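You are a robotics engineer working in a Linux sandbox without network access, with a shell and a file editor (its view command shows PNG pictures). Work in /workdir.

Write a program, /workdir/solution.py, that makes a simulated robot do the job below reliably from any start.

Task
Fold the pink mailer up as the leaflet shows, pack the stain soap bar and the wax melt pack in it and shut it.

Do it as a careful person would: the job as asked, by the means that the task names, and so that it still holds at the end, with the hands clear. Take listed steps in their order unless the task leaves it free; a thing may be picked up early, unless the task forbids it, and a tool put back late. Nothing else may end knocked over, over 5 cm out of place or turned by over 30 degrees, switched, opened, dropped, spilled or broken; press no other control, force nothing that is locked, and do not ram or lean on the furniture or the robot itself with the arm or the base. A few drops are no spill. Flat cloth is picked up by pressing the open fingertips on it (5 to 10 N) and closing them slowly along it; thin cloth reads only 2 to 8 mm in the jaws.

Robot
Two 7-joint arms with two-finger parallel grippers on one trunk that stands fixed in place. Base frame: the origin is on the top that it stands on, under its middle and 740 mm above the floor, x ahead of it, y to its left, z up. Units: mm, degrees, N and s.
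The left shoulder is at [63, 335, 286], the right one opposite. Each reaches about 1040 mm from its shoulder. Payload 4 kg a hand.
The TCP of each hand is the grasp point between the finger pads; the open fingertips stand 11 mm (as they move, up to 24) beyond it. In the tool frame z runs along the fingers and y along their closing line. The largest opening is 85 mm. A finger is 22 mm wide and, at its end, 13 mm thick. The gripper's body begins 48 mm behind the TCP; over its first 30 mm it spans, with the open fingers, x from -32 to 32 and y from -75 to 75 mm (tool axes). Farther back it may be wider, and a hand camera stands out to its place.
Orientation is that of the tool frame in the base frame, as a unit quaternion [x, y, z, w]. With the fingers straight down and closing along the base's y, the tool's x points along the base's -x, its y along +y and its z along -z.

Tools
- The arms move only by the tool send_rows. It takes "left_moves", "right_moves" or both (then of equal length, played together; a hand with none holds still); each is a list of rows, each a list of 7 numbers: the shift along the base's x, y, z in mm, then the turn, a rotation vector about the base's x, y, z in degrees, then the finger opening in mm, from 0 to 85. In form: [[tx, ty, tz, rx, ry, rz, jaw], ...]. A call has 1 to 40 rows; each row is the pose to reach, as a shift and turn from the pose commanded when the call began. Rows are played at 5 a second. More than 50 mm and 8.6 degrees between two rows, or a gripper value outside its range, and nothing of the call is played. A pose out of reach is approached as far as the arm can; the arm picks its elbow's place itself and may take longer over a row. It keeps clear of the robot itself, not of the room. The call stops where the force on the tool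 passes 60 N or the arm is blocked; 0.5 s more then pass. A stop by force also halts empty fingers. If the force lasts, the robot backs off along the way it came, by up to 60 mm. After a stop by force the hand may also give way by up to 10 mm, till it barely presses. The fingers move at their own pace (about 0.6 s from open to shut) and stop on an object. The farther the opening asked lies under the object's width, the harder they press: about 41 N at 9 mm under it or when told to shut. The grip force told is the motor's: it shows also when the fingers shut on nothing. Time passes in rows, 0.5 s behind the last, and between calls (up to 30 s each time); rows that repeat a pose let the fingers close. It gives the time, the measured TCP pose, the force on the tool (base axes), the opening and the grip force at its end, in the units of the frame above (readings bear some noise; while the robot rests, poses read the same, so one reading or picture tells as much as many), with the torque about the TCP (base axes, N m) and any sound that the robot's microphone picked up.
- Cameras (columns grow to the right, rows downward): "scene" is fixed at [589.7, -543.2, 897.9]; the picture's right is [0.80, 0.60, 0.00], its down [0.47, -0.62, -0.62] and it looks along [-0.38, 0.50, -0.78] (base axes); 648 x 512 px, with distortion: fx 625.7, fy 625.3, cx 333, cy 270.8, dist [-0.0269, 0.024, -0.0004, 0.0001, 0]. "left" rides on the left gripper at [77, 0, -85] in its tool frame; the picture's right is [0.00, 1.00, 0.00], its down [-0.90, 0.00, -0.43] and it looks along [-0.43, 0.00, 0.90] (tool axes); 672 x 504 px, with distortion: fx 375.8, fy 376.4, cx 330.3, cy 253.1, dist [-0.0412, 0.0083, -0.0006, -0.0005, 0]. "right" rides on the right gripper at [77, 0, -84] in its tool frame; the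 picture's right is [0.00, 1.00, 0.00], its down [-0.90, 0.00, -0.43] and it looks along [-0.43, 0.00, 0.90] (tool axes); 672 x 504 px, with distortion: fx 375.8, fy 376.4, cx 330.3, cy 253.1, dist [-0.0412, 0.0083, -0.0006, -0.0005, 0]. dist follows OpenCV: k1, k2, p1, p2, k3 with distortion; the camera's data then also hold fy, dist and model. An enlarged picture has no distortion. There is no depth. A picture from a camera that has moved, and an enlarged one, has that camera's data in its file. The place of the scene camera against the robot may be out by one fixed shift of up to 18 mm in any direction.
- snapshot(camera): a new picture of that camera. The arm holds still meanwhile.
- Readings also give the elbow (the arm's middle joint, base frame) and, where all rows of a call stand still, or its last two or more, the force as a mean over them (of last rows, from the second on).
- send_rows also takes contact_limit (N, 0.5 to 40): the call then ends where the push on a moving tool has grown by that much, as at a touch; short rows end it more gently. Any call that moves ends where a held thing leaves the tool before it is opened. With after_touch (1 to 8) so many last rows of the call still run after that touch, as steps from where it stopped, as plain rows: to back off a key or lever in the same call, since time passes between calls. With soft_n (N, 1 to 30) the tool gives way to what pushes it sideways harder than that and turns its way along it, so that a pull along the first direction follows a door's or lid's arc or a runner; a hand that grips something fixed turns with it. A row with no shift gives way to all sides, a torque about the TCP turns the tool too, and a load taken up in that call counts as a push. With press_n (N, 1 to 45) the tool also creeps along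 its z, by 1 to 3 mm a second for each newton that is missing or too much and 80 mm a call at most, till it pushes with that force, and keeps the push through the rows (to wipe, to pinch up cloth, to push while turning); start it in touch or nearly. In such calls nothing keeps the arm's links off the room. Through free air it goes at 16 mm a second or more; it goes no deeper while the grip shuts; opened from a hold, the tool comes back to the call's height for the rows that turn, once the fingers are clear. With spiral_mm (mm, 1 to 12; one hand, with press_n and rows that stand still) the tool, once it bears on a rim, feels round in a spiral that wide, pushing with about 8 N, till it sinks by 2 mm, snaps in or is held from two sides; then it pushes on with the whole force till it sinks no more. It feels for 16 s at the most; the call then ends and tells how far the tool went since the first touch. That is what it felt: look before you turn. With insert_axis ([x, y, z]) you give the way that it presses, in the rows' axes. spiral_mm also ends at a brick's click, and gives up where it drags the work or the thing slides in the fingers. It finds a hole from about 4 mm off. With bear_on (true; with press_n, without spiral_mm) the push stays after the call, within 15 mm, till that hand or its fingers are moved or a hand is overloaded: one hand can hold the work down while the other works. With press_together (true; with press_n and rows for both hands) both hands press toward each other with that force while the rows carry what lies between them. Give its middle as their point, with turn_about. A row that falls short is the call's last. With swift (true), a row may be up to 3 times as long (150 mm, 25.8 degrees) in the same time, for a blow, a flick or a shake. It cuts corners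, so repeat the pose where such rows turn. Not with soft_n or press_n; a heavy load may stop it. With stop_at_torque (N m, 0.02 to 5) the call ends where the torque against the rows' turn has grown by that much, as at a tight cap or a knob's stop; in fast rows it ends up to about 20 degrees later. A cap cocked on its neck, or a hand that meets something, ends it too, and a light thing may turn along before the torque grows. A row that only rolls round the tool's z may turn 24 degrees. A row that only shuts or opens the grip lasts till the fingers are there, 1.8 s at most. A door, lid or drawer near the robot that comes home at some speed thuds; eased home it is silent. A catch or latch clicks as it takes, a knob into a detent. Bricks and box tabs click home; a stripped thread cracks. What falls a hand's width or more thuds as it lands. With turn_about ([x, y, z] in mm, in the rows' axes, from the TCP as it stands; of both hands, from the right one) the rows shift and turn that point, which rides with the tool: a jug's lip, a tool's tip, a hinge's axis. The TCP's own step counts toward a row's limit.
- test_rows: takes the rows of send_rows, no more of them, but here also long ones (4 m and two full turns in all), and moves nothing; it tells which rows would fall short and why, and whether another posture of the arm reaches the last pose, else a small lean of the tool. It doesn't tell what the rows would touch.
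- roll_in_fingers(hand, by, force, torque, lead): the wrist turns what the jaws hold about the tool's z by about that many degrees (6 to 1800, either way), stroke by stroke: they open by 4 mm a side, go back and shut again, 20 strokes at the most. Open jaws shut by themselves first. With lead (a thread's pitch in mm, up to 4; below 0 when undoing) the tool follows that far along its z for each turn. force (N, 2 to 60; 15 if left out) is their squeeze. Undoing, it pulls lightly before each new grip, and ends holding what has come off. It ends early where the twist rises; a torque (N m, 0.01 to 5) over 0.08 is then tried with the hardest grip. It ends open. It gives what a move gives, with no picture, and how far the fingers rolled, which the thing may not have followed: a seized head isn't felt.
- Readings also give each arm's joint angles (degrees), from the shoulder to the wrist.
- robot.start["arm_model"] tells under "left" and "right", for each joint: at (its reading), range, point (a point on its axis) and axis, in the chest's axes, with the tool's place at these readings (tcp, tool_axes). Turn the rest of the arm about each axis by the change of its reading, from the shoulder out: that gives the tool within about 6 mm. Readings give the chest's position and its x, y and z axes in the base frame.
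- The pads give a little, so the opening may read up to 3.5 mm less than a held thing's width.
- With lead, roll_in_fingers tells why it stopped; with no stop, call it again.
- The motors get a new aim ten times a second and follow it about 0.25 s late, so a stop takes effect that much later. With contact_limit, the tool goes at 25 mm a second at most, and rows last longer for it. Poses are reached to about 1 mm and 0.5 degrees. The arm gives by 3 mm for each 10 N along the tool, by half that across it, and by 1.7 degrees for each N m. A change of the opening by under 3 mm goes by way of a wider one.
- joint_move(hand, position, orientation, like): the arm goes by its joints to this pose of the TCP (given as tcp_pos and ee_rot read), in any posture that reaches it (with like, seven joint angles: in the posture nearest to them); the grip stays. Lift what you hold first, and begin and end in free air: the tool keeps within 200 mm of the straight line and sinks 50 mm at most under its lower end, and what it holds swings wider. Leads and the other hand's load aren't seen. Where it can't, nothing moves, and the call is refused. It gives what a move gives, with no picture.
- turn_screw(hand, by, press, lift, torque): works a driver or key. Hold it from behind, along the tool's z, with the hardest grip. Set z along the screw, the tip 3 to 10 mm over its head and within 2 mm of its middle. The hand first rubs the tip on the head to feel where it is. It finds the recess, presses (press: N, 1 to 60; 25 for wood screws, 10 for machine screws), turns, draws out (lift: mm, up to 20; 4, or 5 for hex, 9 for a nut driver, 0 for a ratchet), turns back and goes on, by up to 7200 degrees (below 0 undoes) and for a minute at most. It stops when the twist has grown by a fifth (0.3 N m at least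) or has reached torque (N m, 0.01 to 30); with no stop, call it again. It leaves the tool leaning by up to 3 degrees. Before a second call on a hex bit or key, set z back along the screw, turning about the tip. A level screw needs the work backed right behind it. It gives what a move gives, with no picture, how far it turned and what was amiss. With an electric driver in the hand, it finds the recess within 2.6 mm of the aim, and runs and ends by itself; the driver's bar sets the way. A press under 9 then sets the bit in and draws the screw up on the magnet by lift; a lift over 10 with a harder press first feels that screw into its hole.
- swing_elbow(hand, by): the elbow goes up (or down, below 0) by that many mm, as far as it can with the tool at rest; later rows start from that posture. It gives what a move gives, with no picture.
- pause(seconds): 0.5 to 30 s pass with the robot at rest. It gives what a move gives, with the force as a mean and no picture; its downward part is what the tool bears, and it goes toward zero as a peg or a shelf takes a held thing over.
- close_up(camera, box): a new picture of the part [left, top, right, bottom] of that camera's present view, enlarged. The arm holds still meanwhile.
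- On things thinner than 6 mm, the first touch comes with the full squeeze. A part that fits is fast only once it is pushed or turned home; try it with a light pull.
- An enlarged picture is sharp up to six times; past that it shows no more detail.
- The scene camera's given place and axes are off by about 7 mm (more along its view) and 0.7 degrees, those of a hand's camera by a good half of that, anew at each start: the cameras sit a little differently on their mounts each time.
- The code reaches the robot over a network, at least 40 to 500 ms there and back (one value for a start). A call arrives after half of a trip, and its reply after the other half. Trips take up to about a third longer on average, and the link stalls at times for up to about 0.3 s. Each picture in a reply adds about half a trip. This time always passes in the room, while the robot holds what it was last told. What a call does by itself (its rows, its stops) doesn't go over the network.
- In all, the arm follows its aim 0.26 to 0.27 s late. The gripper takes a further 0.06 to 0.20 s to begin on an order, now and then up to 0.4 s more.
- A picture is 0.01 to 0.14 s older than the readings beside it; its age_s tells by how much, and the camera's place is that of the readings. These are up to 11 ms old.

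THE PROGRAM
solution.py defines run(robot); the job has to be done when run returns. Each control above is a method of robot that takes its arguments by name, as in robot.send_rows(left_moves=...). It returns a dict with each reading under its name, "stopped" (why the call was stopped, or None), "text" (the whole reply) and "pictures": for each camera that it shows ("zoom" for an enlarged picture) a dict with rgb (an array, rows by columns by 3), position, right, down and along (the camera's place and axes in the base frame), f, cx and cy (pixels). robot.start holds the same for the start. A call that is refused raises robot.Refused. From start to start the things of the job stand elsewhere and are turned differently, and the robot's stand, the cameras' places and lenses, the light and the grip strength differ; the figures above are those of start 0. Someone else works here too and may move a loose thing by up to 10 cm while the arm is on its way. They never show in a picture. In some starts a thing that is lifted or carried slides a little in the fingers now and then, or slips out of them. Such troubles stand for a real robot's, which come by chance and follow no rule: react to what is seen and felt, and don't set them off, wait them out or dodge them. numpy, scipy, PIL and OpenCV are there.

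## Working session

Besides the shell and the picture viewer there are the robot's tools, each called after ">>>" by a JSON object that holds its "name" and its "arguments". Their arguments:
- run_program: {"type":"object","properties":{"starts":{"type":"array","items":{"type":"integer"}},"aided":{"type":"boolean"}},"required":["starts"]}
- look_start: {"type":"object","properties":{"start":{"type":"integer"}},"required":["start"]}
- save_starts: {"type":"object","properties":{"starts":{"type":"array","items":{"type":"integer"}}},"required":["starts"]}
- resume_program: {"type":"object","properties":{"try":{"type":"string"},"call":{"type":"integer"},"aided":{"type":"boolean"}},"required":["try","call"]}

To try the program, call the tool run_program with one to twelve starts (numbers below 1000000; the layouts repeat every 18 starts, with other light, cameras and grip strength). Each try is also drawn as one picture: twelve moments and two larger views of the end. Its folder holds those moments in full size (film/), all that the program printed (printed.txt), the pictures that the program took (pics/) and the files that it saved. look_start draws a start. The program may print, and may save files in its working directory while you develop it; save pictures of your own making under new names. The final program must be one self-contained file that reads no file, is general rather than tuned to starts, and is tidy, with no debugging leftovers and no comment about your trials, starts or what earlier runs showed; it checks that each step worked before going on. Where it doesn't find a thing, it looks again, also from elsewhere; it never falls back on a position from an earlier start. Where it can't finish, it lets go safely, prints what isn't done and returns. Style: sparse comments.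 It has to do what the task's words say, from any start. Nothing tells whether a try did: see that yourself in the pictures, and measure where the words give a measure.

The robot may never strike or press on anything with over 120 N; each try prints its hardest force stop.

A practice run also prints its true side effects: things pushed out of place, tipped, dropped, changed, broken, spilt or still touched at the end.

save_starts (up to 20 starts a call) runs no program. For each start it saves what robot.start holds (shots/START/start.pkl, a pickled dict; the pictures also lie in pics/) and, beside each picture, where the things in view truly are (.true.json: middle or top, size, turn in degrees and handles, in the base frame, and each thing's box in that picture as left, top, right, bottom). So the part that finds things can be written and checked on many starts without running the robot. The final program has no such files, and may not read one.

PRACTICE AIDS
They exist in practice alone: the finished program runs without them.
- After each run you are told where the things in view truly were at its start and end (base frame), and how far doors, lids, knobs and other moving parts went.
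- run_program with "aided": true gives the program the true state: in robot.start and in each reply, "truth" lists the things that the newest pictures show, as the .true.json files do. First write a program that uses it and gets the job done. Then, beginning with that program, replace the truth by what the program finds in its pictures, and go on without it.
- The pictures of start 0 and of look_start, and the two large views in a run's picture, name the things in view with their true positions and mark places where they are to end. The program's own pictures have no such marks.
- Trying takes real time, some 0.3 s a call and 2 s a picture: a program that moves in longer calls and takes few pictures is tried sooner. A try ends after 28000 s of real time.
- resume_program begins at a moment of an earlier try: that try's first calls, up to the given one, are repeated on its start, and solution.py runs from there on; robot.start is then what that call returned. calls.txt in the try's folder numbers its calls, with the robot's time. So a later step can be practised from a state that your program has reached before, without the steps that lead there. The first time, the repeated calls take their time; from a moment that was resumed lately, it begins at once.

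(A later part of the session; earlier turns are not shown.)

```bash
cd /workdir; cat src/e_job.py
```

```text
# ---------------------------------------------------------------- the job

IN_FRONT = np.array([300, 0, 90])
AROUND = [(560, 330), (80, 520), (120, 150), (380, 680)]
GOOD_DOUBT = np.r_[10, 10, 12, 0, 0, 0, 0]


def apart(a, b):
    """How far two places differ, a degree counting as three mm."""
    difference = (np.asarray(a) - b)[..., :3]
    return norm(difference[..., :2]) + 3 * np.abs(wrap(difference[..., 2]))


class Job:
    def __init__(self, robot):
        self.arms, self.eyes = Arms(robot), Eyes()
        self.mailer = Thing("pink mailer", "pink", mailer_panels(), 3)
        self.goods = [block("stain soap bar", "green", 85, 50, 19), block("wax melt pack", "purple", 90, 50, 20)]
        self.planner = Planner(self.arms, [self.mailer, *self.goods])
        self.hands = left, right = [Hand(name, self.planner) for name in HANDS]
        left.other, right.other = right, left
        self.stations, self.swept, self.carrier, self.packed = {}, NOTHING, None, []
        self.begun, self.creased = set(), set()
        self.front_plans, self.traction, self.shunned, self.unpinched = [], 0.7, NOTHING, 0

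    # ------------------------------------------------------------ looking

    def picture(self, camera):
        shot = self.arms.call("snapshot", camera=camera)["pictures"][camera]
        return Picture(camera, shot, joined(STAND, *map(self.arms.body, HANDS)))

    def watch(self, hands, spot, height=300, roll=None):
        """Takes the best placed of these hands to where its camera looks down on this spot."""
        def wish(x, y, z, heading, turned):
            miss = vec(x, y) - (0.35 * z - 45)[:, None] * vec(cos(heading), sin(heading)) - spot[:2]
            return norm(miss) ** 2 / 40 + (z - height) ** 2 / 8 + (0 if roll is None else (turned - roll) ** 2 / 5)

        alone, standing = len(hands) > 1, self.planner.standing()
        goals = [(*self.planner.free_pose(h, wish, standing if alone else joined(standing, self.arms.body(OTHER[h]))), h) for h in hands]
        goal, _, hand = min(goals, key=lambda option: option[1])
        self.planner.travel(hand, goal, goal[0][2], alone=alone)

    def survey(self):
        """Maps the room, finds the three things, and finds from the flat mailer how the cameras sit."""
        def scan(hand):
            pictures.append(self.picture(hand))
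            p, R, jaw = self.arms.aim[hand]
            steps = [(p + shift * R[:, 1], R, jaw) for shift in (50, -50)]
            self.arms.go({hand: [max(steps, key=lambda pose: self.planner.spare(hand, pose, self.arms.body(OTHER[hand])))]}, rest=1)
            clouds.append((stereo(pictures[-1], self.picture(hand)), pictures[-1].position))

        clouds, visited = [(NOTHING[0], UP)], joined(*map(self.arms.body, HANDS))
        self.planner.room = Room(clouds, visited)
        for spots in ([None, *AROUND[:2]], AROUND[::-1]):
            pictures = []
            for spot in spots:
                for hand in HANDS:
                    if spot:
                        self.watch([hand], np.array(spot) * [1, SIGN[hand]], 320)
                    scan(hand)
                pictures.append(self.picture("scene"))
                self.planner.room = Room(clouds, visited)
            self.eyes.spot(self.mailer, pictures)
            middle = self.mailer.frame.world(vec(0, 50, 0))
            for hand in sorted(HANDS, key=lambda h: SIGN[h] * middle[1]):
                waiting = self.arms.aim[hand]
                for roll in (100, 0, -100):
                    self.watch([hand], middle, 290, roll * SIGN[hand])
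                    scan(hand)
                self.planner.travel(hand, waiting, 290)
            self.eyes.spot(self.mailer, pictures)
            if self.eyes.refine(self.mailer, pictures, np.r_[20, 20, 5, 0 * self.mailer.state[3:]], True)[0] > 0.8:
                break
        else:
            raise Failed("the pink mailer was not found")
        for good in self.goods:
            if not self.find(good, pictures):
                self.seek(good)
        self.planner.room = Room(clouds, visited, joined(*[thing.balls() for thing in self.planner.things]))

    def find(self, good, pictures, nearby=False, least=0.5):
        if nearby:
            self.eyes.match(good, pictures, GOOD_DOUBT)
        else:
            self.eyes.spot(good, pictures)
        share, doubt = self.eyes.refine(good, [picture for picture in pictures if self.eyes.shows(picture, good)], GOOD_DOUBT)
        return share > least and doubt[:2].max() < 4

    def seek(self, good):
        """Looks for a good from above where it was last, and then all around."""
        for spot in [good.state[:2].copy(), *[np.array([x, s * y]) for x, y in AROUND for s in (1, -1)]]:
            self.watch(HANDS, spot, 240)
            pictures = [self.picture(camera) for camera in CAMERAS]
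            if any(self.find(good, some) for some in (pictures, pictures[:1], pictures[1:2])):
                return
        raise Failed(f"the {good.name} was not found")

    def views(self, attempt):
        """Pictures of the mailer. Later attempts leave out a camera that is too near it, and send an idle hand over it and back."""
        cameras = [hand.name for hand in self.hands if not (hand.hold and attempt % 2)] + ["scene"]
        idle = [hand.name for hand in self.hands if attempt > 1 and hand.idle()]
        if not idle:
            return [self.picture(camera) for camera in cameras]
        hand = idle[attempt % len(idle)]
        waiting = self.arms.aim[hand]
        with suppress(Failed):
            self.watch([hand], self.mailer.frame.origin, 280)
        pictures = [self.picture(camera) for camera in cameras]
        self.planner.travel(hand, waiting, 200)
        return pictures

    def look(self, folds=()):
        """Finds the mailer again. folds are the angles that the last step should have left."""
        mailer, folds = self.mailer, dict(folds)
        before, expected = mailer.state, mailer.per_panel(folds, mailer.state)
        springy = {panel: 3 for panel in ("front", "back", "lid", "flap", "left wing", "right wing") if mailer[panel]}
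        doubt = mailer.per_panel({**springy, **dict.fromkeys(folds, 12)}, np.r_[8, 8, 3, 0 * before[3:]])
        folded, moved = np.r_[1.5, 1.5, 0.5, np.maximum(1.5 * doubt, 7 * (before != 0))[3:]], np.r_[40, 40, 10, doubt[3:]]
        for attempt in range(4):
            pictures, fits = self.views(attempt), []
            for spreads in ([doubt], [folded], [moved, doubt]):
                mailer.state = expected
                for spread in spreads:
                    self.eyes.match(mailer, pictures, spread, before)
                fits.append((*self.eyes.refine(mailer, pictures, np.maximum(doubt, spread)), mailer.state))
                if fits[-1][0] > 0.85:
                    break
            share, left, mailer.state = max(fits, key=lambda fit: fit[0])
            if share > 0.74 - 0.04 * attempt and left[:2].max() < 2 + attempt / 2:
                return pictures
        raise Failed("the pink mailer was not recognised")

    # ------------------------------------------------------------ placing the mailer

    def card(self, *shapes):
        flat = 0 * self.mailer.state
        return thinned((np.array([self.mailer.outline(self.mailer.per_panel(shape, flat)) for shape in shapes]), np.array(5.0)), 28)

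    def loose_goods(self):
        return joined(NOTHING, *[good.balls() for good in self.goods if good not in self.packed])

    def roles(self, places, step):
        """The cost of a step at these places with either hand leading."""
        return np.array([sum(self.planner.strain(places, hand if leading else OTHER[hand], poses, hold) for leading, poses, hold in STAGES[step])
                         for hand in HANDS])

    def leader(self, step, place=None):
        return self.hands[self.roles([self.mailer.state[:3] if place is None else place], step).argmin()]

    def station_cost(self, name):
        steps, shapes, rests = STATIONS[name]
        card = self.card(*shapes)
        return lambda places: self.planner.crowding(places, card, rests) + sum(self.roles(places, step).min(0) for step in steps)

    def plan_front(self, tolerable=500):
        """Where and with which hand the front wall is lifted, the finger's poses at its edge, and the other hand's hold."""
        def place_cost(places):
            frames = Frame(*columns(places))
            pinches = [planner.spare(hand, frames.place(stacked([front_pinch(heading)(d, 6, jaw) for d, jaw in ((14, 70), (0, 0))]), SIGN[hand])).min(-1)
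                       for hand, heading in product(HANDS, (0, 180))]
            way = np.max([planner.crowding(here + (places - here) * share, blank, rests) for share in (0.3, 0.6, 1)], 0)
            way_out = gap((frames.world(wall[0]) + vec([[0], [60], [120]], 0, 0)[:, None], wall[1]), STAND).min(0)
            return (squeeze(np.max(pinches, 0)) + planner.crowding(places, wall, rests) + squeeze(way_out)
                    + 3 * np.maximum(way - planner.crowding([here], blank, rests), 0) + 0.8 * apart(places, here))

        def hands_cost(hand, points):
            heading, u, hold_u, hold_heading, *lean = points[:, 3:].T
            frames, at = Frame(*points[:, :3].T), front_edge(u, heading)
            first, last = (frames.place(at(*spot), hand.side) for spot in ((70, 0), (-16, 26)))
            hold = frames.place(tip(hold_u, 25, 3, hold_heading, lean), -hand.side)
            spares = [planner.spare(hand.name, first), planner.spare(hand.name, last), *[planner.spare(hand.other.name, raised(hold, up)) for up in (0, 60)]]
            return (squeeze(np.array(spares)).sum(0) + 3 * squeeze(between(arm_balls(hand.name, last), arm_balls(hand.other.name, hold)), 12)
                    + 10 * squeeze(20 - np.abs(np.abs(u) - 50), 0) + (u + hold_u) ** 2 / 60 + norm(vec(*lean)) ** 2 / 8
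                    + squeeze(planner.room.support(first[0]), 10) / 10)

        planner, here, rests = self.planner, self.mailer.state[:3], [(0, 25)]
        blank, wall = self.card({}), self.card({"front": 60}, {"front": 110})
        wall = tuple(part[wall[0][:, 2] > 10] for part in wall)
        options = grid((-90, 90), (-40, 40), [0], (80, -100), (-12, 12), [12])
        for shifts, earlier in (([0], []), (range(-300, 301, 50), self.front_plans)):
            places = here + grid(shifts, shifts, shifts) * [1, 1, 0.35]
            starts = earlier + [[*place, *option] for place in places[place_cost(places).argsort()[:150]] for option in options]
            spread = np.r_[np.array([25, 25, 8]) * (len(shifts) > 1), 0, 15, 20, 35, 6, 5]
            plans = [(*search(lambda x: place_cost(x[:, :3]) + hands_cost(hand, x), starts, spread, 14), hand) for hand in self.hands]
            (*place, heading, u, hold_u, hold_heading, lean_u, lean_v), least, hand = min(plans, key=lambda plan: plan[1])
            if least < tolerable:
                break
        self.front_plans = [plan[0] for plan in plans]
        return np.array(place), hand, front_edge(u, heading), tip(hold_u, 25, 3, hold_heading, (lean_u, lean_v))

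    def plan_carry(self, start, goal, shape, avoid):
        """The cost, the hand, the heading of its pinch on the front wall, and the mailer's way from place to place."""
        plans, wanted = [], self.carrier or (self.leader("back", goal), 180)
        for hand, heading in [wanted, *[option for option in product(self.hands, (180, 0)) if option != wanted]]:
            at = front_pinch(heading)
            path, cost = self.planner.slide(hand.name, at(0, 6, 0), start, goal, self.card({**shape, "front": 90}), avoid)
            if self.carrier != (hand, heading):
                cost += squeeze(self.planner.spare(hand.name, Frame(*start).place(at(14, 12, 70), hand.side)))
            plans.append((cost + 200 * bool(plans), hand, heading, path))
            if plans[0][0] < 300:
                break
        return min(plans, key=lambda plan: plan[0])

    def plan(self):
        """Chooses the stations, and notes what the card and the hands will sweep on the way."""
        def best_place(near, *names, shunned=()):
            def cost(places):
                return sum(costs[name](places) for name in names) + 0.7 * apart(places, near) + sum(squeeze(apart(places, p), 120) for p in shunned)

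            return search(cost, np.r_[grid(range(230, 480, 35), range(-400, 401, 40), range(20, 170, 18)), [near]], (20, 25, 8), 14, 40, 5)[0]

        costs = {name: self.station_cost(name) for name in STATIONS}
        start, bench, tilts, bodies = self.plan_front()[0], IN_FRONT, {}, [self.mailer.balls()]
        for names in (["walls", "ears", "sides"], ["bend", "shut"]):
            shared = best_place(bench, *names)
            for name in names:
                self.stations[name] = shared if costs[name]([shared]) < 100 else best_place(shared, name)
            bench = self.stations["sides"]
        while len(tilts) < 3 and min(tilts.values(), default=np.inf) > 2000:
            place = best_place(bench, "tilt", shunned=tilts)
            tilts[tuple(place)] = costs["tilt"]([place])[0] + self.plan_carry(start, place, {}, NOTHING)[0]
        self.stations["tilt"] = np.array(min(tilts, key=tilts.get))
        for (name, (steps, shapes, _)), shape in zip(STATIONS.items(), ({}, {"back": 55}, {"back": 72}, {"back": 72}, TRAY, TRAY)):
            _, hand, heading, path = self.plan_carry(start, self.stations[name], shape, NOTHING)
            frames, start, card = Frame(*columns(path)), self.stations[name], self.card(shape)
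            bodies += [(frames.world(card[0]), card[1]), hand_balls(frames.place(front_pinch(heading)(14, 6, 70), hand.side))]
            poses = stacked([pose for step in steps for _, poses, hold in STAGES[step] for pose in (*poses, hold)])
            bodies += [hand_balls(Frame(*start).place(poses, side)) for side in (1, -1)]
        self.swept = joined(*map(thinned, bodies))

    def plan_drag(self, path):
        """For each hand the spot of the flat mailer that it presses on along this path, leaning away where its shoulder is near."""
        spots = np.r_[grid((-60, 0, 60), range(-60, 241, 60)), grid((-180, -120, 120, 180), [0]), grid((-105, 105), (90, 190))]
        u, v, heading = np.array([[*spot, heading] for spot in spots for heading in range(0, 360, 45)]).T
        frames, costs, grips = Frame(*columns(path)), [], []
        for hand in HANDS:
            away = vec(u, v) - Frame(*path[len(path) // 2]).local(SHOULDER[hand])[:2]
            lean = np.clip((350 - norm(away)) / 5.4, 0, 22)
            grips.append(tip(u, v, 3, heading, away.T * lean / norm(away)))
            poses = frames.place(grips[-1])
            costs.append((squeeze(self.planner.spare(hand, poses, self.shunned), 32) + squeeze(self.planner.room.support(poses[0]))).max(0)
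                         + lean + np.abs(wrap(path[0, 2] + heading - bearing(self.arms.aim[hand][1][:, 0]))) / 10)
        costs = costs[0][:, None] + costs[1] + squeeze(norm(vec(u, v)[:, None] - vec(u, v)), 230) / 20
< truncated lines 244-308 >
...avoid)) + squeeze(self.planner.spare(hand, raised(poses, 55), avoid))
                         + norm(poses[0] - SHOULDER[hand]) / 5 for hand in HANDS])

    def plan_grasp(self, good, box=None):
        """The cost, the hand, its grip in the good's frame and its lean; with the box's state, for a grip that can be lowered into it."""
        way, lean, aside = grid((0, 180), *((range(-30, 36, 5), (-8, 0, 8)) if box is None else (range(10, 26, 5), [0]))).T
        grips = tip(0, 0, 9 + np.abs(aside) / 3, way, (lean * cos(way), aside), 50)
        avoid = joined(self.planner.standing(good, self.mailer), self.mailer.balls(box))
        costs = self.grasp_costs(good.state[:3], grips, tuple(part[avoid[0][:, 2] > 8] for part in avoid)) + (lean - 18) ** 2 / 10 + aside ** 2
        h, k = np.unravel_index(costs.argmin(), costs.shape)
        return costs[h, k], self.hands[h], (grips[0][k], grips[1][k], 0), lean[k]

    def pick(self, good, packing):
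        for _ in range(3):
            _, hand, grip, lean = self.plan_grasp(good, self.mailer.state if packing else None)
            planned, above = good.state.copy(), opened(raised(good.frame.place(grip), 55), 78)
            self.planner.travel(hand.name, above, 90, alone=True)
            if not self.find(good, [self.picture(hand.name)], nearby=True):
                good.state = planned
                self.seek(good)
            elif apart(good.state, planned) < 40:
                break
        else:
            raise Failed(f"the {good.name} did not stay in its place")
        pose = hand.mailer.frame.seen_from(opened(good.frame.place(grip), 78), hand.side)
        hand.move(raised(pose, 40))
        hand.move(pose, step=5, contact_limit=10)
        hand.grip(0)
        hand.move(raised(hand.aim, 35), carrying=True)
        require(hand.carries(), f"the {good.name} was not caught")
        return hand, grip, lean

    def park(self, good):
        """Sets a good down out of the way, where it can be picked up for packing."""
        def cost(places):
            down = self.grasp_costs(places, stacked([grip]), standing)[HANDS.index(hand.name), :, 0]
            up = self.grasp_costs(places, later, joined(others, tray)).min((0, 2))
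            near = gap((vec(*places.T[:2], 10)[:, None], np.array([50.0])), joined(self.swept, others))
            return down + up + 2 * squeeze(near, 45) + self.planner.crowding(places, shape, [(45, 45), (-45, -45), (45, -45), (-45, 45)]) + norm(places[:, :2] - good.state[:2]) / 4

        hand, grip, _ = self.pick(good, False)
        standing, others = self.planner.standing(good), self.planner.standing(good, self.mailer)
        tray, shape = self.mailer.balls(self.finished_tray()), good.balls(np.r_[0, 0, 0, good.state[3:]])
        later = tip(0, 0, 9, np.array([0, 180]), (np.array([18, -18]), 0), 50)
        place = search(cost, grid(range(0, 600, 50), range(-700, 701, 50), range(0, 360, 60)), (30, 30, 25))[0]
        pose = Frame(*place).place(grip)
        self.planner.travel(hand.name, raised(pose, 30), 50, good, alone=True)
        good.state[:3] = place
        self.set_down(hand, hand.mailer.frame.seen_from(raised(pose, -1), hand.side), 75, 55)
        require(self.find(good, [self.picture(hand.name), self.picture("scene")], nearby=True), f"the {good.name} was lost")

    def set_down(self, hand, pose, jaw, then_up):
        require(hand.carries(), "a good slid out of the fingers")
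        hand.move(raised(pose, 26), carrying=True)
        self.arms.go({hand.name: [hand.world(pose)]}, step=5, rest=1, carrying=True, contact_limit=12)
        hand.grip(jaw)
        hand.move(raised(hand.aim, then_up))

    def finished_tray(self):
        return self.mailer.per_panel(TRAY, np.r_[self.stations["bend"], 0 * self.mailer.state[3:]])

    def clear(self, good):
        if gap(good.balls(), self.swept) < 8 or self.plan_grasp(good, self.finished_tray())[0] > 500:
            self.park(good)

    def inside(self, good):
        u, v, _ = self.mailer.frame.local(good.frame.origin)
        return abs(u) < 80 and abs(v) < 50

    def pack(self, good):
        if self.inside(good):
            return
        if self.plan_grasp(good, self.mailer.state)[0] > 700:
            self.park(good)
        hand, _, lean = self.pick(good, True)
        side = -np.sign(self.mailer.frame.local(self.packed[0].frame.origin)[0]) * hand.side if self.packed else 1
        hand.travel(in_slot(side, 105, lean), 100, load=good, alone=True)
        good.state[:3] = *hand.world(in_slot(side, 14, 0))[0][:2], self.mailer.state[2] + 90
        self.look()
        hand.move(in_slot(side, 105, lean), carrying=True)
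        self.set_down(hand, in_slot(side, 14, lean), 57, 100)
        require(self.find(good, self.look(), nearby=True, least=0.35) and self.inside(good), f"the {good.name} is not in the mailer")

    # ------------------------------------------------------------ the leaflet's steps

    def raise_front(self):
        for tolerable in (500, *range(150, 800, 40)):
            place, hand, at, hold = self.plan_front(tolerable)
            if apart(place, self.mailer.state[:3]) > 1:
                self.drag(place)
                continue
            hand.other.travel(raised(hold, 60), 120, alone=True)
            hand.travel(at(90, 80), 120)
            self.look()
            if apart(place, self.mailer.state[:3]) < 25:
                place = self.mailer.state[:3].copy()
                hand.other.bear(hold, 35, 0, (0, -8))
                self.look()
                if apart(place, self.mailer.state[:3]) < 20:
                    break
                hand.other.lift(90)
        else:
            raise Failed("the mailer could not be put where its front wall is in reach")
        for _ in range(3):
            if self.mailer["front"] > 15 or lift_edge(hand, at, 62, 0, (16, 19)):
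                break
            self.look({"front": 10})
        push_over(hand, at, 62, 16)
        hand.other.lift(90)

    def raise_back(self):
        if self.mailer["back"] < 40:
            for _ in range(2):
                self.bring("tilt")
                self.take(self.leader("back"), 180)
            tilt_floor(self.carrier[0])

    def hold_strip(self, hand):
        """This hand holds its side's strip down; the other lets go and looks on."""
        if self.carrier and self.carrier[0] is hand:
            self.hold_strip(hand.other)
        if not hand.hold:
            hand.bear(STRIP_HOLD, 38, 120)
            self.release()
            if hand.other.hold:
                hand.other.lift()
            hand.other.travel(LOOKOUT, 100)
            self.look()

    def square_walls(self):
        self.bring("walls")
        hand = self.leader("walls")
        self.hold_strip(hand.other)
        if self.mailer["back"] < 66:
            overbend_back(hand)
        overbend_front(hand)
        hand.travel(LOOKOUT, 100)

    def turn_ears(self, hand):
        self.bring("ears")
        self.hold_strip(hand.other)
        fold_ears(hand)
        hand.travel(LOOKOUT, 100)

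    def crease(self, hand, folds=()):
        """Creases this hand's side, which may lie half raised if it was begun before."""
        hand.travel(LOOKOUT, 100)
        self.look({**dict(folds), **{f"{hand.name} {panel}": 15 for panel in ("outer", "top", "inner") if hand in self.begun}})
        self.begun.add(hand)
        self.arms.heard = ""
        crease_side(hand)
        self.creased.add(hand)

    def first_side(self, hand):
        if hand not in self.creased:
            self.bring("sides")
            if self.carrier:
                self.hold_strip(self.carrier[0].other)
            hand.other.bear(FLOOR_HOLD, 35, pull=(-6, 0))
            if hand.hold:
                hand.lift()
            self.crease(hand)
            hand.other.lift(90)
            self.look({f"{hand.name} outer": 45, f"{hand.name} top": 45, f"{hand.name} inner": 8})
            clamp_walls(hand.other)
            self.look({"front": 88, "back": 88})
            free_side(hand)
        else:
            hand.travel(tip(215, 0, 135, -90, (20, -5), 55), 135)
            clamp_walls(hand.other)
        self.lock_side(hand)
        hand.other.lift(50)
        hand.other.travel(LOOKOUT, 100)

    def second_side(self, hand):
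        if hand not in self.creased:
            hand.other.bear(WALL_HOLD, 32, 85)
            flatten_ears(hand)
            hand.other.bear(INNER_HOLD, 35, 85, (-6, 0))
            self.crease(hand, {f"{hand.name} {wall} ear": 90 for wall in ("front", "back")})
            free_side(hand)
        else:
            hand.travel(tip(215, 0, 135, -90, (20, -5), 55), 135)
        hand.other.bear(WALL_HOLD, 25, 85)
        self.lock_side(hand)
        self.end_holds(60)
        for each in self.hands:
            each.travel(LOOKOUT, 100)

    def lock_side(self, hand):
        if self.mailer[hand.name + " outer"] < 80:
            self.look({f"{hand.name} outer": 45, f"{hand.name} top": 28, f"{hand.name} inner": 22})
            self.arms.heard = ""
        roll_side(hand)
        self.look({f"{hand.name} {panel}": TRAY[panel.split()[-1]] for panel in ("outer", "top", "inner", "front ear", "back ear")})
        require(self.mailer[hand.name + " outer"] > 80, "a side sprang open")
        hand.bear(SEAT_HOLD, 36, 85)
        require("click" in self.arms.heard, "the tabs of a side did not click home")

    def square_front(self):
        """A pinch sets the front wall upright, where the locked sides then hold it."""
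        self.bring("bend")
        if not self.carrier:
            self.take(*self.plan_carry(self.mailer.state[:3], self.stations["bend"], TRAY, self.loose_goods())[1:3])
        self.release()

    def place_tray(self, station):
        self.bring(station)
        self.release()

    def hold_corner(self, hand):
        if not hand.hold:
            if hand.other.hold:
                hand.other.lift(50)
            hand.other.travel(raised(LOOKOUT, 60), 100, alone=True)
            hand.bear(CORNER_HOLD, 25)
            self.look()

    def bend_wing(self, hand):
        self.hold_corner(hand.other)
        fold_wing(hand)
        hand.move(raised(LOOKOUT, 80))

    def bend_flap(self, hand):
        self.hold_corner(hand.other)
        fold_flap(hand)
        hand.other.lift(50)
        hand.other.move(tip(170, -45, 120, -90, (8, -20)))

    def shut(self):
        if self.mailer["lid"] < 80:
            tuck_wings(self.hands)
            self.look({"lid": 52, "wing": 88})
            tuck_flap(self.leader("tuck"))
        for hand in self.hands:
            hand.travel(raised(LOOKOUT, 40), 130, avoid=self.mailer.balls(self.mailer.per_panel(SHUT, self.mailer.state)))
        self.arms.call("pause", seconds=3)

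    # ------------------------------------------------------------ the whole

    def let_go(self, keep_pinch=False):
        """Opens the fingers where they hold something and draws the hands up. A kept pinch stops the half folded mailer tipping back."""
        if not (keep_pinch and self.carrier and self.carrier[0].pinches() and self.carrier[0].pose[0][2] < 45):
            self.carrier = None
        for hand in [self.carrier[0].other.name] if self.carrier else HANDS:
            p, R, jaw = self.arms.pose(hand)
            if jaw > 40 and self.arms.state[hand + "_grasp_force"] > 5 and self.planner.room.support(p) > 30:
                self.arms.go({hand: [(p * [1, 1, 0] + 20 * UP, R, 0)]}, step=5, carrying=True, contact_limit=8)
                p, R, jaw = self.arms.pose(hand)
            jaw = min(jaw + 20, 85) if jaw > 1.5 else 0
            self.arms.go({hand: [(p, R, jaw)]}, rest=1)
            back = p - 40 * R[:, 2], R, jaw
            self.planner.go({hand: [reachable(hand, pose) for pose in (back, raised(back, max(120 - back[0][2], 0)))]}, step=15)
            self.arms.aim[hand] = opened(self.arms.pose(hand), jaw)
        for hand in self.hands:
            hand.hold, hand.strain = None, np.zeros(3)

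    def fold(self, step, folds, slack, *args):
        """Repeats a step till its panels stand within slack of these angles."""
        for _ in range(3):
            try:
                step(*args)
                self.look(folds)
                if all(self.mailer[panel] > angle - slack for panel, angle in folds.items()):
                    return
                trouble = Failed("the card sprang back")
            except Failed as failure:
                trouble = failure
                self.let_go(keep_pinch=True)
                self.look({panel: (self.mailer[panel] + angle) / 2 for panel, angle in folds.items()})
        raise trouble

    def handle(self, step, good):
        for tries_left in (3, 2, 1, 0):
            try:
                return step(good)
            except Failed:
                if not tries_left:
                    raise
                self.let_go()
                self.look()
                self.seek(good)

    def steps(self):
        """Does the job, and names each part before it begins."""
        yield "finding the things"
        self.survey()
        self.plan()
        yield "making room for the mailer"
        for good in self.goods:
            self.handle(self.clear, good)
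        yield "raising the front and the back wall"
        self.fold(self.raise_front, {"front": 52}, 16)
        self.fold(self.raise_back, {"back": 55}, 17)
        self.fold(self.square_walls, {"front": 75, "back": 75}, 11)
        yield "turning the ears in"
        first = self.leader("walls")
        for hand in (first, first.other):
            self.fold(self.turn_ears, {f"{hand.name} {wall} ear": 68 for wall in ("front", "back")}, 22, hand)
        yield "rolling the side walls"
        first = self.leader("sides", self.stations["sides"])
        for step, hand in ((self.first_side, first), (self.second_side, first.other)):
            self.fold(step, {f"{hand.name} outer": 90, "front": 86, "back": 86}, 22, hand)
        self.fold(self.square_front, {}, 0)
        yield "packing the goods"
        for good in self.goods:
            self.handle(self.pack, good)
            self.packed.append(good)
            self.planner.things.remove(good)
        yield "folding the wings and the tuck flap"
        self.fold(self.place_tray, {}, 0, "bend")
        last = self.leader("flap")
        for hand in (last.other, last):
            self.fold(self.bend_wing, {f"{hand.name} wing": 51}, 20, hand)
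        self.fold(self.bend_flap, {"flap": 47, "lid": 7}, 20, last)
        yield "shutting the lid"
        self.fold(self.place_tray, {}, 0, "shut")
        self.fold(self.shut, SHUT, 8)


def run(robot):
    job, part = Job(robot), None
    try:
        for part in job.steps():
            print(part)
        print("The mailer is packed and shut.")
    except Exception as trouble:
        print(f"Not done from {part} on: {trouble}.")
        with suppress(Failed, robot.Refused):
            job.let_go()
```

```bash
cd /workdir; cat src/d_fold.py
```

```text
# ---------------------------------------------------------------- folding

LID_HINGE = np.array([0, 60, 63.5])
FLAP_HINGE = LID_HINGE + 115 * UP
LOOKOUT = tip(190, -25, 120, -90, (8, -10))
STRIP_HOLD = tip(182, 0, 3, -90, (8, -6))
FLOOR_HOLD = tip(45, -2, 3, -90, (12, -8))
INNER_HOLD = tip(40, 5, 3, -90, (2, -22))
BACK_HOLD = tip(55, 95, 3, 100, (12, 22))
BACK_CLEAR = tip(110, 120, 40, 100, (12, 22))
WALL_HOLD = tip(95, 0, 68, -90, (6, -25))
SEAT_HOLD = tip(91, 0, 68, -90, (6, -25))
CORNER_HOLD = tip(95, -35, 68, -90, (8, -30))


class Hand:
    """One hand at the mailer. Its poses are in the mailer's frame, with u counted toward the hand's own side."""

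    def __init__(self, name, planner):
        self.name, self.side, self.planner, self.arms, self.mailer = name, SIGN[name], planner, planner.arms, planner.mailer
        self.other, self.hold, self.strain = None, None, np.zeros(3)

    def world(self, pose):
        return reachable(self.name, self.mailer.frame.place(pose, self.side))

    @property
    def aim(self):
        return self.mailer.frame.seen_from(self.arms.aim[self.name], self.side)

    @property
    def pose(self):
        return self.mailer.frame.seen_from(self.arms.pose(self.name), self.side)

    @property
    def force(self):
        return self.arms.force(self.name) @ self.mailer.frame.axes * [self.side, 1, 1]

    def move(self, *poses, **options):
        trouble = self.planner.go({self.name: [self.world(p) for p in poses]}, **options)
        require(not trouble, f"the {self.name} hand was stopped ({trouble})")

    def travel(self, pose, height, **options):
        self.planner.travel(self.name, self.world(pose), height, **options)

    def grip(self, jaw):
        self.move(opened(self.aim, jaw), rest=1)

    def pinches(self):
        return 1.5 < self.pose[2] < 7

    def carries(self):
        return 43 < self.pose[2] < 57

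    def idle(self):
        empty = self.pose[2] < 1.5 or self.arms.state[self.name + "_grasp_force"] < 5
        return empty and not self.hold and gap(hand_balls(self.arms.pose(self.name)), self.mailer.balls()) > 10

    def bear(self, pose, force, height=100, pull=(0, 0)):
        """Comes down on the card at this pose and keeps pressing, and pulling along it by that many newtons."""
        press = dict(rest=2, press_n=force, bear_on=True, insert_axis=[0, 0, -1])
        if self.hold is pose:
            return
        if self.hold:
            self.lift()
        self.travel(raised(pose, 12), height)
        self.planner.raise_elbow(self.name)
        self.hold = pose
        self.move(raised(pose, -force / 4), step=7, rest=1)
        require(self.force[2] > 5, f"the {self.name} hand missed what it was to hold down")
        self.move(self.aim, **press)
        missing = np.array(pull) + self.force[:2]
        if norm(missing) > 3:
            p, R, jaw = self.aim
            self.strain = np.array([*np.clip(0.75 * missing, -8, 8), 0])
            self.move((p + self.strain, R, jaw), step=3, **press)

    def lift(self, by=30):
        """Ends a hold and takes the hand's aim from where it then rests."""
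        p, R, jaw = self.aim
        slack, self.strain, self.hold = (p - self.strain, R, jaw), np.zeros(3), None
        self.move(slack, raised(slack, 12), raised(slack, 14 + by), step=20, rest=1)
        self.arms.aim[self.name] = opened(self.arms.pose(self.name), jaw)


def table_poses(rows):
    return [tip(u, v, z, heading, lean) for u, v, z, heading, *lean in rows]


def lift_edge(hand, at, length, height, pushes):
    """Lifts a flat flap by pushing on its edge; tells whether that was felt to the end. at(d, z) puts the finger d out from its crease."""
    def arc(*steps):
        return [at((length - overlap * share) * cos(a), (length - overlap * share) * sin(a)) for a, share in steps]

    outward = at(1, 0)[0] - at(0, 0)[0]
    for wanted in pushes:
        hand.travel(raised(at(length + 9, 0), 14), height)
        hand.move(at(length + 9, -3), at(length - 6, -3), step=6, rest=2)
        give, push = (hand.pose[0] - hand.aim[0]) @ outward, hand.force @ outward
        require(push > 2.5 and give < 14, "the finger did not meet the edge of the card")
        length += give - 6
        overlap = np.clip(wanted * give / push, 4, 17)
        hand.move(at(length - 0.7 * overlap, -3), *arc((0, 0.7), (3, 0.75), (8, 0.88), (14, 1), (22, 1)), step=6, rest=1)
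        if hand.force @ outward > 2.5:
            break
        height = 30
    else:
        raise Failed("the finger slid off the edge of the card")
    hand.move(*arc((32, 0.95), (44, 0.8), (56, 0.55)), step=14)
    felt = hand.force @ outward > 2.5
    hand.move(at(length - 10, length), at(length + 6, length))
    return felt


def push_over(hand, at, length, past):
    """Gets under a lifted flap and bends it past upright."""
    hand.travel(at(length + 6, 2), length)
    stroke = ((length - 8, 2), (length - 14, 10), (38, 24), (28, 34), (18, 31), (4, 28), (-past, 26))
    hand.move(*[at(d, z) for d, z in stroke], step=10, rest=1)
    hand.move(at(47, 40), at(47, 90))


def pinch_wall(hand, at, height, alone=False):
    """Shuts the fingers on a half raised wall so that it comes upright. at(d, z, jaw) puts them d out from its crease."""
    hand.travel(at(14, 12, 70), height, alone=alone)
    hand.move(*[at(jaw / 5, 6 + jaw / 12, jaw) for jaw in (58, 46, 34, 22, 12, 6, 0)], rest=2)
    require(hand.pinches(), "a raised wall was not caught")


def front_edge(u, heading):
    return lambda d, z: tip(u, -59 - d, z, heading, shift=(0, 11))


def front_pinch(heading, above=4):
    return lambda d, z, jaw: tip(30, -59 - d, z + above, heading, jaw=jaw)


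def tilted(grip, a):
    """The grip on the front wall when the floor is swung up by this angle about the back crease."""
    r = np.interp(a, [80, 93], [118, 113])
    pose = swung(grip, np.array([0, -59, 1.5]), [-np.interp(a, [95, 150], [0, 32]), 0, 0])
    return pose[0] + [0, 118 - r * cos(a), r * sin(a)], *pose[1:]


def tilt_floor(hand):
    """Creases the back wall: the other hand pins it while the floor is swung up by the pinched front wall."""
    def card(a):
        centres, radii = hand.mailer.balls(hand.mailer.per_panel({"front": 90, "back": a}, 0 * hand.mailer.state))
        return hand.mailer.frame.world(swung((centres, np.eye(3), 0), np.array([0, 59, 1.5]), [-a, 0, 0])[0]), radii

    grip = hand.aim
    hand.other.bear(BACK_HOLD, 22, 60)
    hand.move(*[tilted(grip, a) for a in (*range(8, 81, 8), 87, 93)])
    hand.other.lift(8)
    hand.other.move(BACK_CLEAR)
    swept = joined(*[joined(card(a), arm_balls(hand.name, hand.world(tilted(grip, a)))) for a in range(0, 141, 20)])
    hand.planner.make_way(hand.other.name, swept, card(93), 60)
    hand.move(*[tilted(grip, a) for a in (*range(100, 141, 5), 133, 126, 118, 110, 102, 94, 86, *range(78, 0, -8), 0)])


def overbend_back(hand):
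    """Pushes the standing lid forward and the back wall far over, so that it rests upright."""
    def at(u, v, z, lean=0):
        return tip(u, v, z, -90, (0, lean))

    angle = min(hand.mailer["back"], 90)
    edge = 59 + 234 * cos(angle), 234 * sin(angle)
    hand.travel(at(65, edge[0] + 30, edge[1] + 25), 270)
    hand.move(at(65, edge[0] + 30, edge[1] - 22))
    hand.move(*[at(a, 70 + 234 * cos(b), 234 * sin(b) - 28) for a, b in np.linspace((65, angle), (40, 92), 5)],
              at(20, -15, 180, 18), at(20, -15, 110, 20), step=15)
    hand.move(at(20, 12, 45, 20), step=15)
    hand.move(at(20, 16, 31, 20), step=8, rest=1)
    hand.move(at(20, 12, 45, 20), at(20, -15, 110, 20), at(20, 0, 180, 18), at(20, 70, 200, 10), at(40, 100, 225), at(40, 100, 260))


def overbend_front(hand):
    at = front_edge(-20, -90)
    hand.travel(at(60, 20), 280)
    hand.move(at(48, 22), at(29, 38), at(3, 46), *[at(50 * cos(a), 3 + 50 * sin(a)) for a in (105, 120, 135, 150, 160)], step=12, rest=1)
    hand.move(*[at(50 * cos(a), 3 + 50 * sin(a)) for a in (135, 110, 85)], at(16, 90))


def fold_ears(hand):
    hand.travel(tip(180, 20, 90, 0, (24, -16)), 90)
    hand.move(*table_poses([(178, 60, 50, 0, 31, -23), (168, 95, 16, 0, 35, -24), (148, 92, 16, 0, 35, -24)]))
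    hand.move(*table_poses([(148, 52, 15, -15, 30, -22), (130, 33, 15, -65, 27, -22), (109, 20, 15, -90, 24, -21),
                            (89, 17, 14, -90, 10, -21), (76, 20, 13, -90, 2, -22)]), step=12, rest=1)
    hand.move(tip(66, -8, 14, -90, (2, -16)), step=7)
    hand.move(*table_poses([(66, -12, 85, -90, 2, -16), (146, -116, 85, -90, 12, -6), (144, -112, 14, -90, 14, -10)]))
    hand.move(*table_poses([(143, -88, 14, -90, 17, -19), (140, -60, 14, -90, 20, -24), (130, -36, 14, -90, 25, -17), (110, -20, 14, -95, 24, -10),
                            (90, -17, 13, -115, 14, -4), (75, -22, 13, -130, 5, 4)]), step=12, rest=1)
    hand.move(tip(68, 6, 14, -110, (4, -12)), step=7)
    hand.move(*table_poses([(68, -8, 85, -90, 4, -16), (150, -30, 90, -90, 10, -10)]))


def flatten_ears(hand):
    """Presses both ears against their walls, so that they rest square."""
    sweep = ((146, 25), (108, 25), (85, 22), (68, 26), (56, 35), (52, 44.5))
    hand.travel(tip(146, 25, 32, -90, (8, -24)), 100)
    for way, lean in ((1, -24), (-1, 0)):
        path = [tip(u, way * v, 32, -90, (8, lean)) for u, v in sweep]
        hand.move(*path, step=10, rest=1)
        hand.move(*path[-2::-1], step=16)
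    hand.move(tip(170, -20, 90))


def clamp_walls(hand):
    """Presses on both ears and draws them together, which holds the front and the back wall upright."""
    def at(z, jaw, v=0):
        return tip(105, v, z, 0, (10, 0), jaw)

    hand.travel(at(95, 85, -20), 95)
    hand.move(at(84, 85))
    hand.move(at(72, 85), *[at(z, jaw) for z, jaw in zip(np.linspace(69, 53, 9), range(80, 35, -5))], step=5, rest=1)


def side_arc(radius, rise, angles, lean=0, jaw=0):
    return [tip(98 + radius * cos(a), 0, rise + radius * sin(a), lean=(lean, 0), jaw=jaw) for a in angles]


def crease_side(hand):
    """Breaks the three creases of a side one by one; it ends half raised in the fingers."""
    def at(d, z):
        return tip(168 + d, 0, z, 180, (0, -3), shift=(-11, 0))

    outer = hand.mailer[hand.name + " outer"]
    if outer < 9:
        if hand.mailer[hand.name + " inner"] < 12:
            lift_edge(hand, at, 60, 100, (13, 16))
        push_over(hand, at, 60, 6)
    pinch_wall(hand, lambda d, z, jaw: tip(98 + 70 * cos(outer) + d, 0, 70 * sin(outer) + z, jaw=jaw), 80 + outer)
    hand.move(*side_arc(70, 6, [a for a in (10, 20, 30, 45, 60, 75, 90) if a > outer]), *side_arc(74, 2, [72], 18), step=10)
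    hand.grip(10)
    hand.move(*side_arc(60.5, 2, [72], 18, 10), step=5)
    hand.grip(0)
    hand.move(*side_arc(61, 2, [60], 10), *side_arc(62, 2, (45, 30, 20, 10, 4)), step=8)
    hand.move(tip(159.5, 0, 6, lean=(-14, 0)), tip(157.5, 0, 6, lean=(-28, 0)), step=3, rest=2)
    hand.move(tip(161, 0, 6, lean=(-14, 0)), tip(162, 0, 7), step=5)
    require(hand.pinches(), "a side slid out of the fingers")
    hand.move(*side_arc(64, 2, (12, 20, 35, 48, 56)), step=8)


def free_side(hand):
    hand.move(*side_arc(66, 3, (68, 80, 90)), step=8)
    hand.move(tip(98, 0, 70, jaw=25), rest=1)
    hand.move(tip(104, 0, 100, jaw=35), tip(110, 0, 145, jaw=35), tip(215, 0, 135, -90, (20, -5), 55))


def roll_side(hand):
    """Rolls a creased side over the ears between the open fingers and draws its tabs into their slots."""
    def outer_finger(u, z, jaw, lean=0):
        return tip(u, 0, z, -90, (lean, -lean / 4), jaw, (jaw / 2, 0))

    hand.move(outer_finger(240, 120, 55, 20), outer_finger(235, 44, 55, 35))
    hand.move(*[outer_finger(u, z, 55, 35) for u, z in ((170, 42), (137, 42), (124, 49), (111, 54), (101, 55))], step=12)
    hand.move(*[outer_finger(100.5, *row) for row in ((55, 50, 20), (55, 48, 10), (52, 46), (42, 42), (30, 37), (20, 35), (17, 33))], step=6)
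    hand.move(tip(88, 0, 17, jaw=24), tip(91, 0, 17, jaw=12), tip(94, 0, 17), step=2, rest=3)
    for z in (7, 2, -2, -6):
        if "click" not in hand.arms.heard and hand.force[2] < 39:
            hand.move(tip(min(hand.aim[0][0] + 0.4 * max(hand.force[0], 0), 98), 0, z), step=3, rest=2)
    hand.move(tip(94, 0, 8, jaw=26), rest=1)
    hand.move(tip(94, 0, 85, jaw=26))


def wing_grip(wing, jaw=0, back=0):
    pose = tip(122, 60, 141 + back, 0, (15, 0))
    return opened(swung(swung(pose, np.array([87.5, 60, 0]), [0, 0, -wing]), LID_HINGE, [4, 0, 0]), jaw)


def fold_wing(hand):
    hand.travel(wing_grip(0, 50, 35), 200)
    hand.move(wing_grip(0, 50))
    hand.grip(0)
    require(hand.pinches(), "a wing of the lid was not caught")
    hand.move(*map(wing_grip, range(8, 105, 8)), rest=1)
    hand.move(*map(wing_grip, range(96, 63, -8)))
    hand.grip(24)
    hand.move(wing_grip(64, 24, 45))


def flap_grip(lid, flap, jaw=0, back=0):
    pose = tip(45, 60, 208 + back, 0, (15, 0))
    return opened(swung(swung(pose, FLAP_HINGE, [flap, 0, 0]), LID_HINGE, [lid, 0, 0]), jaw)


def fold_flap(hand):
    hand.travel(flap_grip(4, 0, 70, 45), 250)
    hand.move(flap_grip(4, 0, 70))
    hand.grip(0)
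    require(hand.pinches(), "the tuck flap was not caught")
    hand.move(*[flap_grip(4 - 29 * t, 95 * t) for t in np.linspace(0, 1, 10)[1:]], rest=1)
    hand.move(*[flap_grip(-25 + 52 * t, 95 - 48 * t) for t in np.linspace(0, 1, 7)[1:]], rest=1)
    hand.grip(30)
    hand.move(flap_grip(22, 44, 30, 45))
    hand.travel(tip(190, 0, 200, -125, (30, -8)), 200)


def corner_hold(lid, u, along, back=0):
    """Open fingers across the crease between lid and wing."""
    point = LID_HINGE + turn([lid, 0, 0]) @ [u, back - 4, along]
    return swung(tip(*point, -125, (40, 0), 50), point, [6 + lid / 2, 0, 0])


def ridge_hold(lid, flap, back=0):
    """Open fingers across the crease between lid and tuck flap."""
    half, reach = 90 - flap / 2, 42 - (flap - 56) * 0.177
    jaw, depth = 2 * (reach * sin(half) + 1.5 * cos(half)), reach * cos(half) - 1.5 * sin(half) + 1
    pose = tip(12 + back * 0.4, 60, 179.5 - depth + back, 0, (22, 0), jaw)
    return swung(swung(pose, FLAP_HINGE, [-half, 0, 0]), LID_HINGE, [lid, 0, 0])


def together(hands, poses, **options):
    trouble = hands[0].planner.go({hand.name: [hand.world(p) for p in poses] for hand in hands}, **options)
    require(not trouble, f"the hands were stopped ({trouble})")


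def tuck_wings(hands):
    """Both hands press the wings in and tip the lid till the wings are between the side walls."""
    for hand in hands:
        hand.travel(corner_hold(12, 170, 90, 15), 140)
    together(hands, [corner_hold(12, 115, 86, 16)])
    together(hands, [corner_hold(11, 92, 86, 8), corner_hold(11, 72, 85, 2)]
             + [corner_hold(lid, 71, 87 - lid / 10) for lid in (16, 22, 28, 34, 39, 44, 49, 54)] + [corner_hold(54, 86, 80)], step=8)


def tuck_flap(hand):
    """This hand curls the flap in behind the front wall; the other backs the box up and then presses the lid down."""
    def on_lid(v, z):
        return tip(58, v, z, 90, (10, 5))

    def behind(u, v, z):
        return tip(u, v, z, 90, (0, 8), 85)

    other = hand.other
    hand.move(corner_hold(54, 100, 82, 22), corner_hold(54, 140, 86, 50))
    hand.travel(ridge_hold(50, 56, 35), 200)
    hand.move(ridge_hold(50, 56), step=8)
    other.move(corner_hold(54, 100, 82, 22), corner_hold(54, 160, 86, 60))
    other.travel(behind(40, 85, 110), 150)
    other.move(behind(22, 85, 46), behind(20, 73, 44))
    for angles in ((62, 70, 78, 86), (94, 102, 110, 118)):
        hand.move(*[ridge_hold(50, flap) for flap in angles], rest=2)
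    hand.move(*[ridge_hold(lid, 118) for lid in (52, 55, 58, 61, 64, 66)], rest=1)
    other.move(behind(22, 80, 105), on_lid(50, 112), on_lid(10, 112), rest=1)
    other.move(on_lid(10, 90), step=6)
    hand.move(opened(ridge_hold(66, 118, 10), 45), opened(ridge_hold(60, 118, 34), 45))
    other.move(on_lid(6, 75), on_lid(5, 60), step=4, rest=2)
    other.lift(60)


def in_slot(side, z, lean, jaw=0):
    """Fingers that hold a pack over one half of the floor, the knuckles leaning clear of the side wall."""
    return opened(tip(31 * side, 2, z, -90, (-7 * side, -lean), 50), jaw)


# The stages of each step: whether its leading hand works, the poses that stretch that arm most, and where the other hand is meanwhile.
EAR_POSES = table_poses([(180, 20, 90, 0, 24, -16), (168, 95, 16, 0, 35, -24), (148, 52, 15, -15, 30, -22), (130, 33, 15, -65, 27, -22),
                         (144, -112, 14, -90, 14, -10), (143, -88, 14, -90, 17, -19), (140, -60, 14, -90, 20, -24), (75, -22, 13, -130, 5, 4)])
CREASE_POSES = table_poses([(248, 0, 0, 180, 0, -3), (173, 0, 26, 180, 0, -3), (158, 0, 6, -90, -28, 0), (161, 0, 6, -90, 0, 0), (98, 0, 76, -90, 0, 0)])
ROLL_POSES = table_poses([(215, 0, 135, -90, 20, -5), (212, 0, 60, -90, 35, -9), (140, 0, 60, -90, 35, -9), (77, 0, 70, -90, 35, -9), (94, 0, 7, -90, 0, 0)])
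WING_POSES = [LOOKOUT, in_slot(1, 14, 18), wing_grip(0, 50, 35), *map(wing_grip, range(0, 106, 21))]
CORNER_POSES = [LOOKOUT, corner_hold(12, 170, 90, 15), corner_hold(11, 72, 85), corner_hold(54, 71, 80), corner_hold(54, 160, 86, 60)]
STAGES = {
    "back": [(True, [tilted(front_pinch(180)(0, 6, 0), a) for a in (0, 48, 93)], BACK_HOLD),
             (True, [tilted(front_pinch(180)(0, 6, 0), a) for a in (93, 116, 140)], tip(260, 120, 150, 100)), (False, [BACK_CLEAR], tip(30, 53, 126, 180))],
    "walls": [(True, table_poses([(20, 16, 31, -90, 0, 20), (65, 223, 170, -90, 0, 0), (65, 223, 246, -90, 0, 0), (20, -15, 180, -90, 0, 18),
                                  (-20, -130, 20, -90, 0, 0)]), STRIP_HOLD)],
    "ears": [(leading, [*EAR_POSES, LOOKOUT], STRIP_HOLD) for leading in (True, False)],
    "sides": [(True, CREASE_POSES, FLOOR_HOLD), (True, ROLL_POSES, tip(105, 0, 55, 0, (10, 0))),
              (False, CREASE_POSES, INNER_HOLD), (False, [*ROLL_POSES, tip(52, 45, 32, -90, (8, -24))], WALL_HOLD)],
    "wings": [(leading, WING_POSES, CORNER_HOLD) for leading in (True, False)],
    "flap": [(True, [flap_grip(4, 0, 70, 45), flap_grip(4, 0), flap_grip(-25, 95), flap_grip(27, 47), flap_grip(22, 44, 30, 45)], CORNER_HOLD)],
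    "corners": [(leading, CORNER_POSES, corner_hold(30, 71, 84)) for leading in (True, False)],
    "tuck": [(True, [ridge_hold(50, 56, 35), ridge_hold(50, 118)], tip(20, 73, 44, 90, (0, 8), 85)),
             (True, [ridge_hold(66, 118, 10), ridge_hold(60, 118, 45)], tip(58, 10, 90, 90, (10, 5))),
             (False, [tip(40, 85, 126, 90, (0, 8), 85)], ridge_hold(50, 56)),
             (False, [tip(22, 80, 105, 90, (0, 8), 85), tip(58, 50, 112, 90, (10, 5)), tip(58, 10, 112, 90, (10, 5))], ridge_hold(66, 118))]}

# The places that the mailer is brought to: the steps done there, its shapes there, and the points that must be over the table.
TRAY = {"front": 86, "back": 86, "ear": 90, "outer": 90, "top": 92, "inner": 88}
SHUT = {"lid": 90, "flap": 88, "back": 90}
STATIONS = {"tilt": (["back"], [{"front": 90, "back": a} for a in (0, 10, 20, 35, 55)], [(60, 20), (-60, 20)]),
            "walls": (["walls"], [{"front": 90, "back": 55}, {"front": 55, "back": 90}], [(200, -10), (-200, -10)]),
            "ears": (["ears"], [{"front": 75, "back": 72}], [(200, -10), (-200, -10)]),
            "sides": (["sides"], [{"front": 75, "back": 72}], [(230, -10), (-230, -10)]),
            "bend": (["wings", "flap"], [TRAY], [(95, -35), (-95, -35)]),
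            "shut": (["corners", "tuck"], [TRAY], [(95, -35), (-95, -35)])}
```

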